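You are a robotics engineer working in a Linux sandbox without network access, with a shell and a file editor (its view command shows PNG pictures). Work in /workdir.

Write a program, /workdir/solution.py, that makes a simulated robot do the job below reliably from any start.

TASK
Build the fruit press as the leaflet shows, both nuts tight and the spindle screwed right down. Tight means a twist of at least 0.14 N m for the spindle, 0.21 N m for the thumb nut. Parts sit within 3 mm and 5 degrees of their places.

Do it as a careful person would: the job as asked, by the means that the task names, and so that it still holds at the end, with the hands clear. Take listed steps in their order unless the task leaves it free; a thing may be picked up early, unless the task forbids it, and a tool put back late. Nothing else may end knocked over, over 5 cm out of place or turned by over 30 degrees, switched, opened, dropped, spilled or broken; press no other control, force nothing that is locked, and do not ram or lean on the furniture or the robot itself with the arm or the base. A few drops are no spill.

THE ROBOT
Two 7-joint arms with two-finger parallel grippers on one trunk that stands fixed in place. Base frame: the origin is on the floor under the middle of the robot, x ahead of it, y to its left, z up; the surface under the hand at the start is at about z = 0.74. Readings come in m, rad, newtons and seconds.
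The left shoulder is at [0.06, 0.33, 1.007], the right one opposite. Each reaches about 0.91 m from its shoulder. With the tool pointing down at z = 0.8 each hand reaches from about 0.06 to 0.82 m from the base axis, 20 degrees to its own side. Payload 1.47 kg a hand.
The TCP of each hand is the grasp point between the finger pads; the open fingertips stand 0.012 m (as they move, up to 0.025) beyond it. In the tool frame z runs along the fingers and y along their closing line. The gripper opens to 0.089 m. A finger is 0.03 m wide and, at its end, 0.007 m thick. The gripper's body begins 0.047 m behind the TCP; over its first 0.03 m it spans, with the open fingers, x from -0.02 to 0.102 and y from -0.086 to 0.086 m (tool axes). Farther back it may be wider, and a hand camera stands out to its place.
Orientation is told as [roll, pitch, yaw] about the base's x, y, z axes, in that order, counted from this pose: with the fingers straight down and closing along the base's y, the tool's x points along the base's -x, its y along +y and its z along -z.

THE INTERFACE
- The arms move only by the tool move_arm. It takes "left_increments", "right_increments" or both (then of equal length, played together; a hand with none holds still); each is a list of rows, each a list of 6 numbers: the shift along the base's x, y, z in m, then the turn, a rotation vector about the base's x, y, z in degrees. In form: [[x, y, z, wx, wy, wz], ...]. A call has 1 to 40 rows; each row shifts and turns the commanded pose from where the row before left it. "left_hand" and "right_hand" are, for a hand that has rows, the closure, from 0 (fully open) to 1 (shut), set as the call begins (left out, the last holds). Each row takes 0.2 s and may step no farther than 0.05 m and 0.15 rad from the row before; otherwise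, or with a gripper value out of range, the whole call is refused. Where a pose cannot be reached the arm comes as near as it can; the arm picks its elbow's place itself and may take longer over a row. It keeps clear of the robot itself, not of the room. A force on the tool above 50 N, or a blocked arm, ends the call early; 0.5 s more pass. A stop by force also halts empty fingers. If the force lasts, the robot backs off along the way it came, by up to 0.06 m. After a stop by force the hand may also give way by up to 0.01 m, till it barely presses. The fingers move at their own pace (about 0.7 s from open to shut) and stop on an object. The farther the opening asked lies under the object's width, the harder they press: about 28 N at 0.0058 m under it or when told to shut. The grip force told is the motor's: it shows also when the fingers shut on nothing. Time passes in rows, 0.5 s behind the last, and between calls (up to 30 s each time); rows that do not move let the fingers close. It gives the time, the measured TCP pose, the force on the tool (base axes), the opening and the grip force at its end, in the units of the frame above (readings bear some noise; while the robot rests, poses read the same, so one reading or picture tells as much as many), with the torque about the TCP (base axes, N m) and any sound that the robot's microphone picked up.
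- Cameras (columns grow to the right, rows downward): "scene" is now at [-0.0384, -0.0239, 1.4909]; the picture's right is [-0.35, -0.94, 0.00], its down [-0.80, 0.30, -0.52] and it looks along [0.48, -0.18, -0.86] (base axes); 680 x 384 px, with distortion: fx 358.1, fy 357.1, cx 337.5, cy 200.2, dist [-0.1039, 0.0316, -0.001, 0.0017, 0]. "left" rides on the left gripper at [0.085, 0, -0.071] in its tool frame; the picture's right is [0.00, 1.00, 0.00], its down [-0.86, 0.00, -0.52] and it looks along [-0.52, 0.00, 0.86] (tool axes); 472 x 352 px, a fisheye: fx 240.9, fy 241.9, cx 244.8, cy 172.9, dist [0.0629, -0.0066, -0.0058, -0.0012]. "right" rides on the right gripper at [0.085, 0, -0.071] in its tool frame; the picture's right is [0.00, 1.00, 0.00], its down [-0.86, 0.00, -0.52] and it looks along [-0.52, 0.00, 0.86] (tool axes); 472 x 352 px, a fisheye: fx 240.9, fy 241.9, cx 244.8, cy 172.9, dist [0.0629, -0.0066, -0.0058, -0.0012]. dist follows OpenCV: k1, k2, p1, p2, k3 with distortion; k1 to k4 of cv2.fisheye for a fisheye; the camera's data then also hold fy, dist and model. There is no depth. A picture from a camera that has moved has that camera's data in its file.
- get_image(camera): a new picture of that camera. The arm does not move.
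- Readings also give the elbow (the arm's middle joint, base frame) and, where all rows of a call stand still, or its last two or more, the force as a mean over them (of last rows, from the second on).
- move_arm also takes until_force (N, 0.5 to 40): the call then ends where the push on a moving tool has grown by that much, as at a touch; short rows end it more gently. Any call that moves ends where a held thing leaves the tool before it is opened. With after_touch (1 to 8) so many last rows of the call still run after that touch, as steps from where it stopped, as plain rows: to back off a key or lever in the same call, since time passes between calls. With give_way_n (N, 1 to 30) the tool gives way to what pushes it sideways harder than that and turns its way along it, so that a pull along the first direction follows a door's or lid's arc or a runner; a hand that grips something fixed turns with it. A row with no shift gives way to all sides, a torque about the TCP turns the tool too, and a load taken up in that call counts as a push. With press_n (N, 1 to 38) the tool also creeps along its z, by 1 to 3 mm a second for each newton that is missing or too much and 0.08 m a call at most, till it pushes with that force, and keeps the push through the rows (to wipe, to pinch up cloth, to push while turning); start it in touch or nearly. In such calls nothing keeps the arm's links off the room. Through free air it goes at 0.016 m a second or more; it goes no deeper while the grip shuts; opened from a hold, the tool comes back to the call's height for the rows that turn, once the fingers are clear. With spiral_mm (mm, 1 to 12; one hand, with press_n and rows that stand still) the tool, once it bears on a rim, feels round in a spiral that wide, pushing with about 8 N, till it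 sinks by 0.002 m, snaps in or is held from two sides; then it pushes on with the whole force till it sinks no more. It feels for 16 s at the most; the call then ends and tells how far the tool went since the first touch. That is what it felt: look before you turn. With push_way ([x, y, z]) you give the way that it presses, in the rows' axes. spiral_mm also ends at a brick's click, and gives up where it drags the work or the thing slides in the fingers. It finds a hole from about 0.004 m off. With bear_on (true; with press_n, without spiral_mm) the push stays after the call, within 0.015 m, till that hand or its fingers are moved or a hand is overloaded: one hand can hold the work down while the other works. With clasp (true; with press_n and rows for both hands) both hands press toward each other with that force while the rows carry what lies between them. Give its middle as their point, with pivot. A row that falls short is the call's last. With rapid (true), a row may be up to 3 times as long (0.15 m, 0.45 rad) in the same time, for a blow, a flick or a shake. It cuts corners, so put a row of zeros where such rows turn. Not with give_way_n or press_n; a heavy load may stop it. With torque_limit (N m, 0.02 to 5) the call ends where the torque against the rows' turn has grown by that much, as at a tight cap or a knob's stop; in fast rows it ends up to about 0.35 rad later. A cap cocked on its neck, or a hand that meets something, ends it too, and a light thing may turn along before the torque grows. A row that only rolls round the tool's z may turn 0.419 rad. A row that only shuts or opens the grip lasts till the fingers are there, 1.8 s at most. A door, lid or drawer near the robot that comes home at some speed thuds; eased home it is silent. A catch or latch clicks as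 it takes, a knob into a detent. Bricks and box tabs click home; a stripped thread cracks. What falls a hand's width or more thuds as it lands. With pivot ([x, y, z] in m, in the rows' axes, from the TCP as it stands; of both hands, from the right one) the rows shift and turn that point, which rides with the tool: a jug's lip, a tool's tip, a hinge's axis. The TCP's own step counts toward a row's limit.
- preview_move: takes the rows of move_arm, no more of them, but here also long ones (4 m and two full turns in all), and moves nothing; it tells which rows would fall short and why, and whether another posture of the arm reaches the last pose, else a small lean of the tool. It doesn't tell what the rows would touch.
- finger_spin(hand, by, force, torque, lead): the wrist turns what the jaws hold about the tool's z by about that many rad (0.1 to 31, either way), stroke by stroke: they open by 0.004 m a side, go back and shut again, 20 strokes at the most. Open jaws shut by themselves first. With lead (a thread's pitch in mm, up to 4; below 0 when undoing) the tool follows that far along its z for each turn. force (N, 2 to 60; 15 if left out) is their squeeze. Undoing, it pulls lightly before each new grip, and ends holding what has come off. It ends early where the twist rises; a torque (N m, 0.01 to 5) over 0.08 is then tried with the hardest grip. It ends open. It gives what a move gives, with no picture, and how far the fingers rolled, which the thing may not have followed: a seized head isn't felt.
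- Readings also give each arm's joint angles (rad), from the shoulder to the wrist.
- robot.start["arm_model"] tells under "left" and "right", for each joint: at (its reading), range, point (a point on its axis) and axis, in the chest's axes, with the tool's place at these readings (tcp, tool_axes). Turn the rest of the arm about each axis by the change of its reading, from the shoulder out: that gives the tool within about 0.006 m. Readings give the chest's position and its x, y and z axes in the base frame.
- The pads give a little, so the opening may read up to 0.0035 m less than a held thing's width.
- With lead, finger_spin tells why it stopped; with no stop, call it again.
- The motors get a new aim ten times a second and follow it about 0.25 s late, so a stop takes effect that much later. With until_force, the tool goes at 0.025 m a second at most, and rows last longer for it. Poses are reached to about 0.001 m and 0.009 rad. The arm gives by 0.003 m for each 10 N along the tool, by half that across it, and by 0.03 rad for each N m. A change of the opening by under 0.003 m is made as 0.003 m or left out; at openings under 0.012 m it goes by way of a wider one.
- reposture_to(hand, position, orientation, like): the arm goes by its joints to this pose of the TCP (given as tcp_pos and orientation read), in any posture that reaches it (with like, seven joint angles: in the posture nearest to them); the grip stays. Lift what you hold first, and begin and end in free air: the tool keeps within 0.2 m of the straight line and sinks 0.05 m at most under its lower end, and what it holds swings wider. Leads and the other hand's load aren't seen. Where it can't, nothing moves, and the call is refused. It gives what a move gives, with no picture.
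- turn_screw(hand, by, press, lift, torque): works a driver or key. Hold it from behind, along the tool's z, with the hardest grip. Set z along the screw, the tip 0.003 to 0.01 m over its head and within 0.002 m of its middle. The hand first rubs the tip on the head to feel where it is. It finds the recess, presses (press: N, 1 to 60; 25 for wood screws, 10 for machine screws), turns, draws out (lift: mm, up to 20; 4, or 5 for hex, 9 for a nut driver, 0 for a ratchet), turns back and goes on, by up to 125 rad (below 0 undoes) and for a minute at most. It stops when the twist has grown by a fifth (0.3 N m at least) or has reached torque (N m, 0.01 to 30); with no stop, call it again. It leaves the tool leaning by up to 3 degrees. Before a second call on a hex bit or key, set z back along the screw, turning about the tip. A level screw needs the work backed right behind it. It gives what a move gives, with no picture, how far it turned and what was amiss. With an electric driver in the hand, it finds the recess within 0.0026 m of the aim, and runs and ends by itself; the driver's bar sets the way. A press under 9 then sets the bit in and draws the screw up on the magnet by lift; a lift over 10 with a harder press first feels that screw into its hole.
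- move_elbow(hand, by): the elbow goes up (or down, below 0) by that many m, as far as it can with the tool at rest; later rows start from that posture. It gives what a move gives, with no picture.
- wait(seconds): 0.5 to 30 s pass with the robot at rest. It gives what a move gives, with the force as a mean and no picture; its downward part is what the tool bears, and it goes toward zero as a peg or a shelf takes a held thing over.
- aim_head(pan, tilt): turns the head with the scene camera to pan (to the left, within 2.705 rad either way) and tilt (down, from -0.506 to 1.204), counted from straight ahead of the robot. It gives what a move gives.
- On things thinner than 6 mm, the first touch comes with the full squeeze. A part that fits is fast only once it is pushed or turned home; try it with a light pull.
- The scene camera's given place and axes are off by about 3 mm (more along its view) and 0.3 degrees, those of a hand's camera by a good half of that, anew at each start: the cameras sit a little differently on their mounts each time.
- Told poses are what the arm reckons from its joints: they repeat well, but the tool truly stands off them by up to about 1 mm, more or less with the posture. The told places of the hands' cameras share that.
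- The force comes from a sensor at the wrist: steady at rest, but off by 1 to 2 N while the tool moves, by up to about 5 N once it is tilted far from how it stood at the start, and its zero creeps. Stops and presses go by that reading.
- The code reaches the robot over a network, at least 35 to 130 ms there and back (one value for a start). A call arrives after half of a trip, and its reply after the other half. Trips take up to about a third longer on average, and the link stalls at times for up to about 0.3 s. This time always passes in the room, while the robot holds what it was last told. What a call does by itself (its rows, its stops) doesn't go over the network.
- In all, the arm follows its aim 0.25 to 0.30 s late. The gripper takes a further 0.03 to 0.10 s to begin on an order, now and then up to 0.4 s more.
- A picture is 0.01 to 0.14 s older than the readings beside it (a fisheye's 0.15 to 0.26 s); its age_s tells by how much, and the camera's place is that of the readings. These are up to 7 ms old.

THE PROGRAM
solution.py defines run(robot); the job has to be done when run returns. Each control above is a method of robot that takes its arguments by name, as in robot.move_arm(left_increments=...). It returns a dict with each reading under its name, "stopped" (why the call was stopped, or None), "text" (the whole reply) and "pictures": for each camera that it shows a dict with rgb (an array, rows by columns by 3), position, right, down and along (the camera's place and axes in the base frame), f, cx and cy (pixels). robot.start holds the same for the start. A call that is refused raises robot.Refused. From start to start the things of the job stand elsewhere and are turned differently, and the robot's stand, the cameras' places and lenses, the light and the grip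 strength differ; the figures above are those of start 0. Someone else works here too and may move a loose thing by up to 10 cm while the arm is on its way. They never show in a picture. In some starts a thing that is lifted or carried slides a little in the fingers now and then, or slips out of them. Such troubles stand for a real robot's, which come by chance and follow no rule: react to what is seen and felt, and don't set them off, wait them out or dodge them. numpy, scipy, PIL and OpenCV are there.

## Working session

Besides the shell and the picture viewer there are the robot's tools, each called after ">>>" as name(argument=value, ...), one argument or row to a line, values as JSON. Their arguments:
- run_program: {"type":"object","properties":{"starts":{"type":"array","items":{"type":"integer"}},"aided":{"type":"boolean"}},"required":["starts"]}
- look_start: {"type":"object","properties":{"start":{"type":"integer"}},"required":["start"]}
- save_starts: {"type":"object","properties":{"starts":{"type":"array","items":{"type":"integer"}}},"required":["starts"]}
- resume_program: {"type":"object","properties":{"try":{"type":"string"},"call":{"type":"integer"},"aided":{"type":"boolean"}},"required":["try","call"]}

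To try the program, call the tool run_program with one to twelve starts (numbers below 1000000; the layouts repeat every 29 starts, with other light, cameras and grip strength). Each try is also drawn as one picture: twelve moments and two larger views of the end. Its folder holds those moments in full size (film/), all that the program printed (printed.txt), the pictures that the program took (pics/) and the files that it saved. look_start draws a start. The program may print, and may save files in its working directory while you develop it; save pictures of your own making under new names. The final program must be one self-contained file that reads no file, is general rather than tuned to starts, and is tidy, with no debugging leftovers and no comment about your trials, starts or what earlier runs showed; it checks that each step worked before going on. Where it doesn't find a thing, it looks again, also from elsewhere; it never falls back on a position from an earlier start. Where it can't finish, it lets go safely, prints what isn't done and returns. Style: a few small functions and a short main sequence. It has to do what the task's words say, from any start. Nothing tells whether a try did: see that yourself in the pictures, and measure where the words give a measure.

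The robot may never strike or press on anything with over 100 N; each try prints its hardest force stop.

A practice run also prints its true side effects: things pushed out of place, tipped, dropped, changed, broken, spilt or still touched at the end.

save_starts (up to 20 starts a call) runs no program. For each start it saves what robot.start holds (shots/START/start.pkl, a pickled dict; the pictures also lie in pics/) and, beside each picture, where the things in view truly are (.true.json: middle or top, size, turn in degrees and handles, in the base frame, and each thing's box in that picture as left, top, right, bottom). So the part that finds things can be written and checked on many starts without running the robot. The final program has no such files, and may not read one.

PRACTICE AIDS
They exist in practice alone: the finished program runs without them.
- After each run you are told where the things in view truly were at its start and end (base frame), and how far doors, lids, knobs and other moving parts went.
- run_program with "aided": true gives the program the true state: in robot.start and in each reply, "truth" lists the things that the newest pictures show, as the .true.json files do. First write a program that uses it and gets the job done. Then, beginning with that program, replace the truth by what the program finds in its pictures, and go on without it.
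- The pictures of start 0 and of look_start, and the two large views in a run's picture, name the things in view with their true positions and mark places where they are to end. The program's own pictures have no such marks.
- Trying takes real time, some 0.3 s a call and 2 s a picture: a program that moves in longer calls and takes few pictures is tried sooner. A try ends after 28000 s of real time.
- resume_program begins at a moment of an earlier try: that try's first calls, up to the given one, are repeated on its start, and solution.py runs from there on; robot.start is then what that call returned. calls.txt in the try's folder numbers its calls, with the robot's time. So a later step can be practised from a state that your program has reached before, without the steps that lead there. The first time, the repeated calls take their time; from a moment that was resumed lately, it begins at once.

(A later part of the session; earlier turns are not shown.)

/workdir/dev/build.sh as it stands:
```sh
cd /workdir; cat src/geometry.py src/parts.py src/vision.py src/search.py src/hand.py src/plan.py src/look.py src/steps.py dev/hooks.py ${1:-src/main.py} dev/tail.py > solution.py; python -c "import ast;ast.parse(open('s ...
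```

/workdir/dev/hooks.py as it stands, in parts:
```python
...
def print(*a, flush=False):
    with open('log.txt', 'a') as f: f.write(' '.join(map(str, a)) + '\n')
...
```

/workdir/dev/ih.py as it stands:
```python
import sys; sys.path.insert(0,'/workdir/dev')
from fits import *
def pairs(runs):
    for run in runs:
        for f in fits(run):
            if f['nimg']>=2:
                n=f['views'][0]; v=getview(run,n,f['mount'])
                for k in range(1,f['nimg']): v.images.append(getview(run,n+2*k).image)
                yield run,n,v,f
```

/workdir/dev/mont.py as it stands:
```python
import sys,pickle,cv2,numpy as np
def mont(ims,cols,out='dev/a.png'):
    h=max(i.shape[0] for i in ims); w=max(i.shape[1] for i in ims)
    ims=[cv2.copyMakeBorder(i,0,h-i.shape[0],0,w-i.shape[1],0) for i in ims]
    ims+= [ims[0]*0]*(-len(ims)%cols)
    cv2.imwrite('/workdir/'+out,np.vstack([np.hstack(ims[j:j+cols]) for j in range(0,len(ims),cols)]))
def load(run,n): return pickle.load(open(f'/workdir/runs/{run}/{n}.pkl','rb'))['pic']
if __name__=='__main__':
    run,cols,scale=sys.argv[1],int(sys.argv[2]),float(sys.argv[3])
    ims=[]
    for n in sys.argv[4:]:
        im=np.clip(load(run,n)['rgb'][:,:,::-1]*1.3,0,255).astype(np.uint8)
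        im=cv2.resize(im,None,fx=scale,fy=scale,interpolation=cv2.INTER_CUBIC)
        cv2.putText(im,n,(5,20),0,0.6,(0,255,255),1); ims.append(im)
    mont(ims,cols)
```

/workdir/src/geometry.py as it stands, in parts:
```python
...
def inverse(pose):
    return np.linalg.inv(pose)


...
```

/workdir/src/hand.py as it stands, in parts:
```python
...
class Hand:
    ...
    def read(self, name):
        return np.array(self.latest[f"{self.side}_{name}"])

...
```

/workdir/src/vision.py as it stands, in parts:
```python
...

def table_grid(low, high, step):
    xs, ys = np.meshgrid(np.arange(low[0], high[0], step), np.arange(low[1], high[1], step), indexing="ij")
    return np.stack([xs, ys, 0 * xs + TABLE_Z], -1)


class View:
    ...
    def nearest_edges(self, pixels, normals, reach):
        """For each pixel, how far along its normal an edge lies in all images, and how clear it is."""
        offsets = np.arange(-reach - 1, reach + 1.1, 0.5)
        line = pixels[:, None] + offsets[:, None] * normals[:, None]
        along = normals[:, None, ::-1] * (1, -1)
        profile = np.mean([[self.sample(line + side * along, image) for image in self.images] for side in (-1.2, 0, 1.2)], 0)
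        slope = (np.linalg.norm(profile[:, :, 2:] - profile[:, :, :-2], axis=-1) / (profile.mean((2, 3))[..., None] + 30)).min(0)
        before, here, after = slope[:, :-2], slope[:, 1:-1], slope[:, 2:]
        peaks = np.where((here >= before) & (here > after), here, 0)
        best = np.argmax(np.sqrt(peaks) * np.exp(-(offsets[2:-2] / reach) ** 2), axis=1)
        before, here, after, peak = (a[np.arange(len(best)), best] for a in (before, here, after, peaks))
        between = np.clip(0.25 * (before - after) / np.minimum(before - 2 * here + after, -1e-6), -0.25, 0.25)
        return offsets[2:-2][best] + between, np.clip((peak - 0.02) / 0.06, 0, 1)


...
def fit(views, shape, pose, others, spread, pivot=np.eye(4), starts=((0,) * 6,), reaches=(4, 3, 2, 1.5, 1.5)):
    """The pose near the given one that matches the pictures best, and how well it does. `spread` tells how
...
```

View /workdir/dev/a.png

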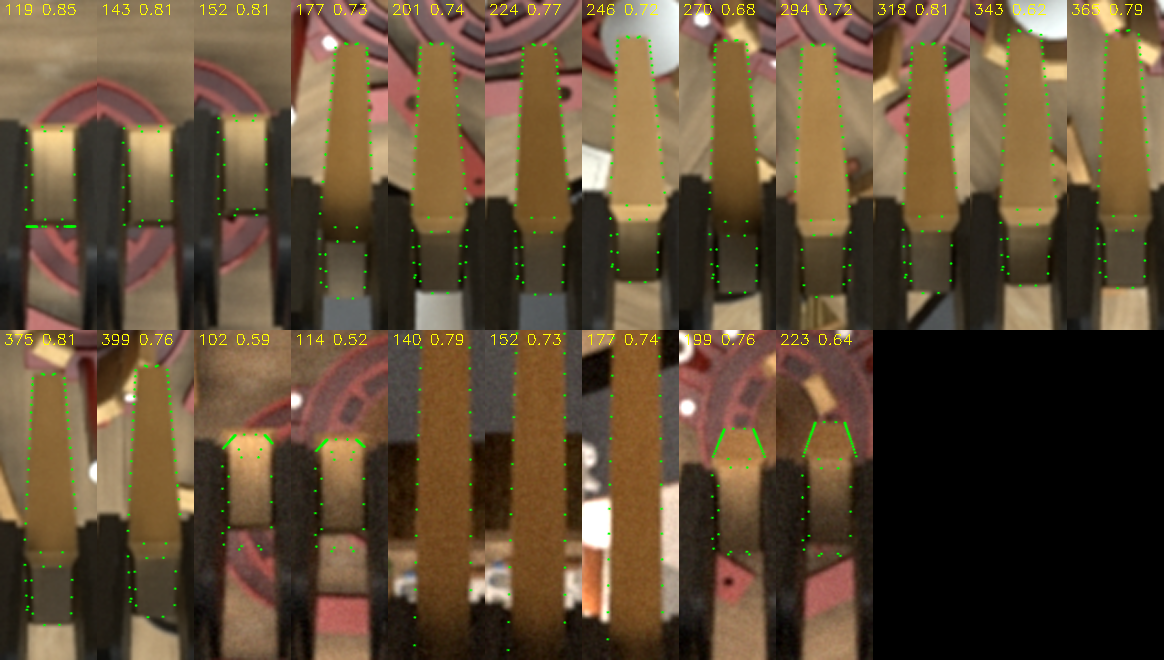

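```bash
cd /workdir && python - <<'E'
p='src/vision.py'; s=open(p).read()
old=s[s.index("        slope = (np.linalg.norm(profile"):s.index("        before, here, after = slope")]
new='''        profile /= profile.mean((2, 3), keepdims=True).mean(0) + 30
        unrest = np.pad(np.linalg.norm(np.ptp(profile, axis=0), axis=-1), ((0, 0), (2, 2)), "edge")
        slope = np.linalg.norm(profile[:, :, 2:] - profile[:, :, :-2], axis=-1).min(0)
        slope /= 1 + (np.minimum(unrest[:, :-6], unrest[:, 6:]) / TAU) ** 4
'''
s=s.replace(old,new).replace("def table_grid","TAU = 0.08\ndef table_grid")
open(p,'w').write(s)
E
cat > /tmp/t.py <<'E'
import sys; sys.path.insert(0,'/workdir/dev')
import common
from ih import *
for run,n,v,f in pairs(sys.argv[1:]):
    sh=globals()[f['shape']]; spread,pads,slips=f['a']; out=[]
    for tau in (9,0.1,0.05):
        common.TAU=tau
        res=[fit([v],sh,f['guess'],(),spread,pads,[s]) for s in slips[:1]+slips[3:7]+slips[14:15]]
        b=max(res[1:],key=lambda r:r[1])
        out.append(' '.join('%5.1f %5.1f %5.1f m%.2f'%(*((inverse(f['guess'])@p)[:3,3]*1000),m) for p,m in (res[0],b)))
    print(run[-1],n,f['shape'][:5],' | '.join(out))
E
(OMP_NUM_THREADS=1 python /tmp/t.py 019_start0 > /tmp/o0 & OMP_NUM_THREADS=1 python /tmp/t.py 019_start1 019_start2 > /tmp/o1; wait); cat /tmp/o0 /tmp/o1 | sed -E 's/ +/ /g' | grep -v "NUT" 
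```

```text
0 43 PLATE -1.0 0.4 -0.6 m0.58 -0.7 0.3 -0.2 m0.58 | -1.2 0.4 -0.7 m0.53 -1.2 0.4 -0.6 m0.53 | -1.3 0.5 -1.2 m0.34 -1.3 0.4 -0.8 m0.34
0 67 BLOCK 0.7 1.5 -0.8 m0.76 0.7 1.5 -0.8 m0.76 | 0.7 1.6 -0.7 m0.56 0.7 1.6 -0.7 m0.56 | 1.1 1.6 -0.3 m0.32 1.0 1.6 -0.3 m0.34
0 102 STAVE 1.8 0.0 -5.2 m0.65 1.3 0.0 -0.5 m0.73 | 1.2 -0.1 -5.4 m0.66 0.4 -0.2 -1.2 m0.75 | 0.3 0.2 -0.6 m0.68 0.7 0.1 -0.8 m0.69
0 114 STAVE 0.5 -0.1 -1.3 m0.75 1.0 -0.2 -1.0 m0.75 | 1.0 -0.1 -1.4 m0.75 1.3 0.1 -1.0 m0.76 | 1.2 -0.1 -1.6 m0.71 -6.5 -0.3 -2.2 m0.72
0 126 STAVE 1.3 0.4 0.0 m0.74 13.9 0.3 -0.2 m0.75 | -0.2 0.5 0.7 m0.67 -7.1 0.4 1.2 m0.68 | 0.1 0.1 0.6 m0.42 -6.8 0.2 -1.5 m0.41
0 138 STAVE 0.5 0.2 -4.3 m0.78 0.6 0.2 -4.3 m0.78 | -0.6 -0.1 -3.9 m0.40 -7.8 -0.4 -3.7 m0.46 | -0.7 -0.1 -2.5 m0.18 -8.0 -0.0 -2.2 m0.22
0 150 STAVE -0.1 -0.5 -0.6 m0.75 0.1 -0.5 -0.6 m0.75 | 0.3 -0.5 -0.9 m0.72 0.2 -0.5 -0.9 m0.72 | 0.1 -0.3 -1.8 m0.64 0.1 -0.3 -1.8 m0.64
0 177 STAVE -0.2 1.3 1.1 m0.66 -0.2 1.3 1.1 m0.64 | -0.9 1.3 1.0 m0.51 -2.3 1.3 1.4 m0.51 | 0.7 1.2 0.7 m0.24 5.7 1.4 0.4 m0.26
0 199 STAVE -1.8 -1.6 -1.1 m0.75 -1.8 -1.6 -1.1 m0.75 | -0.9 -1.9 -0.3 m0.54 -1.0 -1.8 -0.3 m0.54 | -0.7 -1.6 0.2 m0.30 -0.5 -1.5 0.4 m0.31
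0 224 STAVE -1.0 -1.1 -0.2 m0.71 -0.9 -1.1 -0.1 m0.71 | -1.0 -1.2 -0.4 m0.66 -1.0 -1.3 -0.3 m0.66 | -0.8 -1.1 0.2 m0.46 -0.8 -1.1 0.2 m0.46
0 248 STAVE -1.6 -1.7 -3.3 m0.76 -1.6 -1.7 -4.2 m0.77 | -1.5 -2.0 -0.1 m0.45 -1.5 -2.0 -0.3 m0.45 | -1.2 -1.5 0.8 m0.24 -0.3 -0.7 0.6 m0.31
0 271 STAVE -3.3 -1.6 -2.4 m0.66 2.4 -1.7 -2.1 m0.60 | -3.3 -1.5 -1.6 m0.56 -4.5 -1.6 -4.1 m0.59 | -3.0 -1.4 -0.5 m0.41 -3.0 -1.4 -0.4 m0.41
0 293 STAVE 0.8 -0.4 -3.4 m0.77 2.9 0.6 -3.4 m0.78 | 0.7 -0.2 -3.5 m0.75 4.3 0.6 -3.7 m0.81 | 0.7 0.3 -3.2 m0.73 3.1 0.9 -2.9 m0.77
0 315 STAVE -0.3 0.6 -2.8 m0.73 -12.1 1.3 -3.6 m0.74 | -0.4 0.5 -2.6 m0.69 -12.1 1.3 -3.7 m0.74 | -0.4 -0.4 -3.2 m0.63 -0.5 -0.4 -3.8 m0.64
0 321 STAVE 0.9 -0.8 1.8 m0.14 -0.2 -0.8 1.5 m0.16 | -0.0 -0.7 1.3 m0.10 12.9 -2.8 7.7 m0.17 | 0.1 -0.7 1.6 m0.07 0.1 -0.6 1.6 m0.08
0 325 STAVE -0.6 -0.7 -0.2 m0.13 -0.8 -0.7 -0.3 m0.15 | -0.5 -0.7 -0.0 m0.13 -0.8 -0.8 -0.2 m0.16 | -0.5 -0.9 -0.0 m0.14 29.3 -2.4 8.6 m0.37
0 329 STAVE 0.5 -0.6 2.1 m0.09 28.9 -2.6 9.9 m0.39 | -0.1 -1.0 1.3 m0.09 0.0 -1.1 1.3 m0.11 | 0.1 -0.8 1.0 m0.04 0.2 -0.8 1.0 m0.04
0 333 STAVE -0.2 -0.3 -0.5 m0.13 29.7 -2.5 8.6 m0.41 | -0.7 -0.4 -0.8 m0.14 29.6 -2.3 8.3 m0.38 | -0.5 -0.3 0.3 m0.12 -0.5 -0.3 0.2 m0.14
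0 337 STAVE -0.3 -0.4 1.0 m0.11 -0.3 -0.4 0.5 m0.13 | -0.3 -0.4 0.7 m0.12 -0.1 -0.5 0.9 m0.15 | -0.5 -0.4 -0.3 m0.10 8.1 -2.2 2.0 m0.13
0 363 STAVE -0.8 3.6 -1.4 m0.76 -0.8 3.6 -1.4 m0.76 | -1.0 3.7 -1.6 m0.78 -1.0 3.7 -1.6 m0.78 | -1.3 3.7 -1.5 m0.64 -1.3 3.7 -1.5 m0.65
0 388 STAVE 1.0 -1.0 -2.2 m0.76 1.0 -1.0 -2.2 m0.76 | 0.0 -0.8 -2.4 m0.62 0.0 -0.9 -2.3 m0.62 | 2.0 -0.5 -1.4 m0.36 2.3 -0.5 -1.5 m0.36
0 413 STAVE -0.7 0.3 -1.4 m0.78 -0.7 0.3 -1.4 m0.78 | -1.1 0.4 -1.5 m0.72 -1.1 0.4 -1.5 m0.72 | 1.5 0.4 -1.2 m0.51 -1.2 0.4 -1.4 m0.53
0 434 STAVE -0.6 0.1 -1.1 m0.78 -0.5 0.1 -1.1 m0.78 | -0.7 0.1 -1.1 m0.79 -0.7 0.0 -1.0 m0.80 | -0.6 -0.2 -0.4 m0.69 -0.7 -0.2 -0.5 m0.70
0 474 STAVE 0.1 4.4 -1.1 m0.60 0.4 -1.2 -1.4 m0.60 | 0.2 5.0 -1.1 m0.65 0.2 5.0 -1.1 m0.65 | 0.1 5.3 -1.1 m0.62 0.1 5.3 -1.1 m0.62
0 497 STAVE -0.8 0.2 -1.8 m0.67 -1.2 -0.2 -2.8 m0.72 | -1.0 0.1 -2.0 m0.64 -1.3 -0.4 -2.9 m0.67 | -0.2 -0.2 -1.5 m0.53 -0.2 -0.2 -1.5 m0.54
0 528 BLACK -1.3 -1.0 -0.3 m0.62 -1.9 -0.9 6.2 m0.47 | -1.5 -0.9 -0.4 m0.61 -2.2 -1.2 6.0 m0.49 | -1.1 -0.4 -0.1 m0.59 -2.0 -1.3 6.1 m0.49
0 555 RED_H -0.7 -1.0 0.2 m0.27 -1.6 -2.1 -7.5 m0.63 | -0.4 -1.0 -0.0 m0.24 -1.6 -2.1 -7.5 m0.54 | 0.3 -0.1 -3.5 m0.20 0.0 0.1 -5.5 m0.24
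0 579 BAR -0.5 1.5 -0.6 m0.68 -0.4 1.5 -0.5 m0.70 | -0.5 1.4 -0.5 m0.44 -1.1 1.4 -0.8 m0.44 | 0.1 1.0 -0.3 m0.18 1.5 1.2 0.2 m0.19
1 43 PLATE -3.0 0.6 -0.5 m0.61 -3.0 0.6 -0.5 m0.61 | -3.7 0.7 -1.2 m0.51 -3.7 0.7 -1.2 m0.50 | -0.7 0.5 -0.1 m0.15 -4.1 0.7 -1.4 m0.23
1 70 BLOCK -2.4 1.7 0.3 m0.59 -2.7 1.7 0.2 m0.59 | -2.6 2.3 0.3 m0.38 -1.7 2.3 -0.2 m0.45 | -0.9 1.3 0.4 m0.25 1.1 1.5 0.5 m0.22
1 119 STAVE -1.7 0.0 -0.9 m0.60 1.7 0.1 -0.8 m0.66 | -0.5 0.0 -1.1 m0.60 2.4 0.1 -1.2 m0.68 | 0.8 0.1 -1.0 m0.51 2.5 0.2 -1.5 m0.61
1 143 STAVE -0.3 -0.7 -2.9 m0.54 -7.5 -0.6 -3.2 m0.64 | -0.3 -0.3 -2.4 m0.49 1.3 -0.0 -1.7 m0.68 | 0.1 -0.3 -0.8 m0.24 -0.0 0.8 -0.0 m0.38
1 152 STAVE -0.3 -0.5 -0.6 m0.73 -8.1 -0.5 -0.1 m0.74 | -0.8 -0.5 -0.6 m0.71 -8.1 -0.4 0.0 m0.73 | 1.4 -0.3 -1.5 m0.72 1.5 -0.4 -1.5 m0.73
1 177 STAVE -0.5 -3.1 1.0 m0.63 -0.4 -3.1 1.3 m0.62 | 0.2 -3.6 1.3 m0.40 0.5 -3.6 2.0 m0.40 | 0.4 -3.6 1.5 m0.10 0.3 -3.6 1.5 m0.10
1 201 STAVE -1.1 1.4 -1.8 m0.74 -1.1 1.4 -1.8 m0.74 | -0.3 1.0 -1.6 m0.49 9.1 -0.4 0.2 m0.42 | -0.1 1.2 -0.9 m0.22 0.0 1.6 -0.9 m0.24
1 224 STAVE -0.8 0.5 0.2 m0.66 -0.8 0.5 0.2 m0.66 | -0.4 -0.0 0.5 m0.46 -0.4 0.0 0.5 m0.47 | -1.6 0.1 -3.3 m0.12 0.6 -0.3 3.2 m0.13
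1 246 STAVE 1.2 0.5 -2.4 m0.70 1.2 0.5 -2.4 m0.70 | 1.4 0.8 -2.4 m0.54 1.3 0.8 -2.4 m0.54 | 3.6 0.5 2.1 m0.28 2.1 1.0 -2.1 m0.35
1 270 STAVE 0.1 1.0 0.1 m0.57 -1.5 1.1 -3.5 m0.64 | -1.5 1.1 -2.5 m0.65 -1.5 1.1 -2.5 m0.66 | -2.0 1.1 -2.8 m0.55 -2.0 1.1 -2.8 m0.55
1 294 STAVE -1.0 2.4 -0.3 m0.72 -1.0 2.4 -0.3 m0.72 | -0.9 2.5 -0.6 m0.54 -0.9 2.5 -0.6 m0.55 | 0.1 2.3 1.1 m0.32 -0.0 -0.6 0.9 m0.31
1 318 STAVE -0.3 -0.5 -0.8 m0.75 -0.3 -0.5 -0.9 m0.75 | -0.5 -0.3 -1.4 m0.71 -0.6 -0.3 -1.4 m0.71 | -0.6 0.3 -1.1 m0.58 -0.5 0.2 -1.0 m0.59
1 343 STAVE 4.9 -0.0 -1.2 m0.55 4.8 -0.0 -1.2 m0.55 | 3.5 -0.5 -1.9 m0.38 3.5 -0.4 -2.0 m0.39 | 6.7 0.1 -1.7 m0.36 6.8 0.1 -1.8 m0.36
1 365 STAVE 1.4 -0.3 -1.3 m0.65 4.2 -0.4 -0.9 m0.69 | 2.9 -0.2 -0.9 m0.40 2.9 -0.2 -1.0 m0.41 | -0.3 -0.2 -1.1 m0.21 11.5 -1.1 0.3 m0.23
1 375 STAVE -3.2 0.2 -1.1 m0.79 -3.2 0.2 -1.1 m0.81 | -3.3 0.2 -1.2 m0.80 -3.3 0.2 -1.2 m0.81 | -3.5 0.3 -1.4 m0.75 -3.5 0.3 -1.4 m0.76
1 399 STAVE 1.5 0.2 -1.4 m0.69 1.5 0.2 -1.4 m0.69 | 2.0 -0.0 -1.0 m0.39 2.0 -0.0 -1.0 m0.39 | 2.2 -0.2 -0.9 m0.21 2.2 -0.2 -0.9 m0.22
1 429 BLACK -1.9 -2.0 -0.5 m0.61 -2.1 -1.7 -1.8 m0.46 | -2.0 -1.8 -0.4 m0.61 -1.5 -2.1 -3.3 m0.46 | -2.0 -2.0 -0.5 m0.61 -0.7 0.1 6.6 m0.42
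1 456 RED_H -1.7 0.2 -1.4 m0.70 -1.7 0.2 -1.4 m0.70 | -1.7 0.1 -1.4 m0.65 -1.7 0.1 -1.4 m0.65 | -1.6 0.1 -1.3 m0.56 -1.5 0.1 -1.3 m0.56
1 485 BAR 0.5 -1.5 -0.5 m0.76 0.3 -1.5 -0.5 m0.78 | 0.1 -1.5 -0.8 m0.64 0.6 -1.4 -0.8 m0.68 | 0.7 -1.5 -1.0 m0.60 0.2 -1.5 -1.0 m0.59
2 41 PLATE -1.5 -1.5 -1.7 m0.62 -1.4 -1.5 -1.7 m0.63 | -1.2 -1.4 -1.7 m0.35 -1.1 -1.4 -1.7 m0.36 | -0.4 -1.2 -1.6 m0.13 -2.4 -1.0 -2.4 m0.15
2 68 BLOCK -3.6 -0.8 -1.9 m0.54 -4.9 -1.0 -2.0 m0.50 | -4.2 -0.9 -1.9 m0.46 -4.7 -0.9 -1.7 m0.44 | -3.8 -0.6 -1.9 m0.35 -3.5 -0.7 -1.4 m0.35
2 102 STAVE -0.9 0.3 -4.1 m0.38 18.5 0.7 -2.0 m0.50 | -0.7 0.4 -3.6 m0.34 19.1 0.2 -1.3 m0.47 | -0.4 0.0 -2.4 m0.31 0.6 -0.2 -2.4 m0.35
2 114 STAVE -0.2 -0.2 -1.4 m0.56 -0.2 -0.2 -1.4 m0.56 | -0.4 -0.4 -1.7 m0.48 -0.3 -0.5 -1.7 m0.48 | -0.2 -0.9 -1.0 m0.30 -0.3 -1.2 -0.7 m0.31
2 140 STAVE 4.1 -1.7 -1.1 m0.74 4.0 -1.7 -1.1 m0.72 | 4.1 -1.8 -1.1 m0.55 4.1 -1.8 -1.1 m0.55 | 4.5 -2.1 1.3 m0.28 6.8 -2.0 1.1 m0.33
2 152 STAVE -0.3 -0.3 -0.4 m0.69 -0.3 -0.3 -0.4 m0.69 | -0.3 -0.2 -0.4 m0.63 -0.2 -0.2 -0.4 m0.65 | -1.2 -0.1 -0.3 m0.51 -0.1 -0.5 -0.3 m0.54
2 177 STAVE 0.7 -0.6 -0.7 m0.69 0.8 -0.6 -0.6 m0.69 | 1.4 -0.6 -1.1 m0.41 -0.2 -0.6 -0.8 m0.44 | 0.7 -0.8 -1.4 m0.21 0.7 -0.8 -1.4 m0.22
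2 199 STAVE 1.1 -1.2 -2.0 m0.55 1.1 -1.2 -2.7 m0.56 | 1.2 -1.2 -2.5 m0.45 1.2 -1.5 -2.6 m0.46 | 1.1 -0.7 -1.9 m0.21 2.0 -0.8 -2.3 m0.26
2 223 STAVE 3.8 0.0 -3.1 m0.48 -12.0 0.4 -3.4 m0.54 | 3.7 0.9 -2.5 m0.42 -12.0 0.0 -3.5 m0.46 | 3.2 1.1 -7.5 m0.38 3.2 1.1 -8.2 m0.38
```

```bash
cd /workdir && grep finger_spin runs/019_start1/trace.txt | cut -c1-330; grep -v "^ *[0-9]" runs/019_start1/calls.txt | head -3; grep finger_spin runs/019_start1/calls.txt | cut -c1-400; ls runs/019_start1/v | sort -n | tail -8 | tr '\n' ' '; python dev/fits.py 019_start1 3 430 r542:150,60,350,260 r593:150,60,350,260 r595 r597 r599 r601
```

```text
540 932.3 finger_spin {'hand': 'right', 'by': 30, 'lead': 1.5, 'torque': 0.35, 'force': 20} -> [0.4143, -0.2693, 0.9704] F[-0.2, -0.3, 0.2] M[0.05, -0.01, 0.02] w0.0444 q[-1.084, -0.824, 1.002, 2.358, 0.682, 1.361, 3.06]  [('fingers rolled', 20.246), ('strokes', 7)]
591 1066.7 finger_spin {'hand': 'right', 'by': 30, 'lead': 1.5, 'torque': 0.35, 'force': 20} -> [0.4149, -0.0694, 0.9736] F[0.0, -0.3, 0.2] M[0.04, 0.02, 0.02] w0.0449 q[0.234, -0.11, 0.384, 2.135, 0.047, 1.107, 2.686]  [('fingers rolled', 19.373), ('strokes', 7)]
540 932.3 s finger_spin
591 1066.7 s finger_spin
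578.pkl 580.pkl 584.pkl 593.pkl 595.pkl 597.pkl 599.pkl 601.pkl 
```

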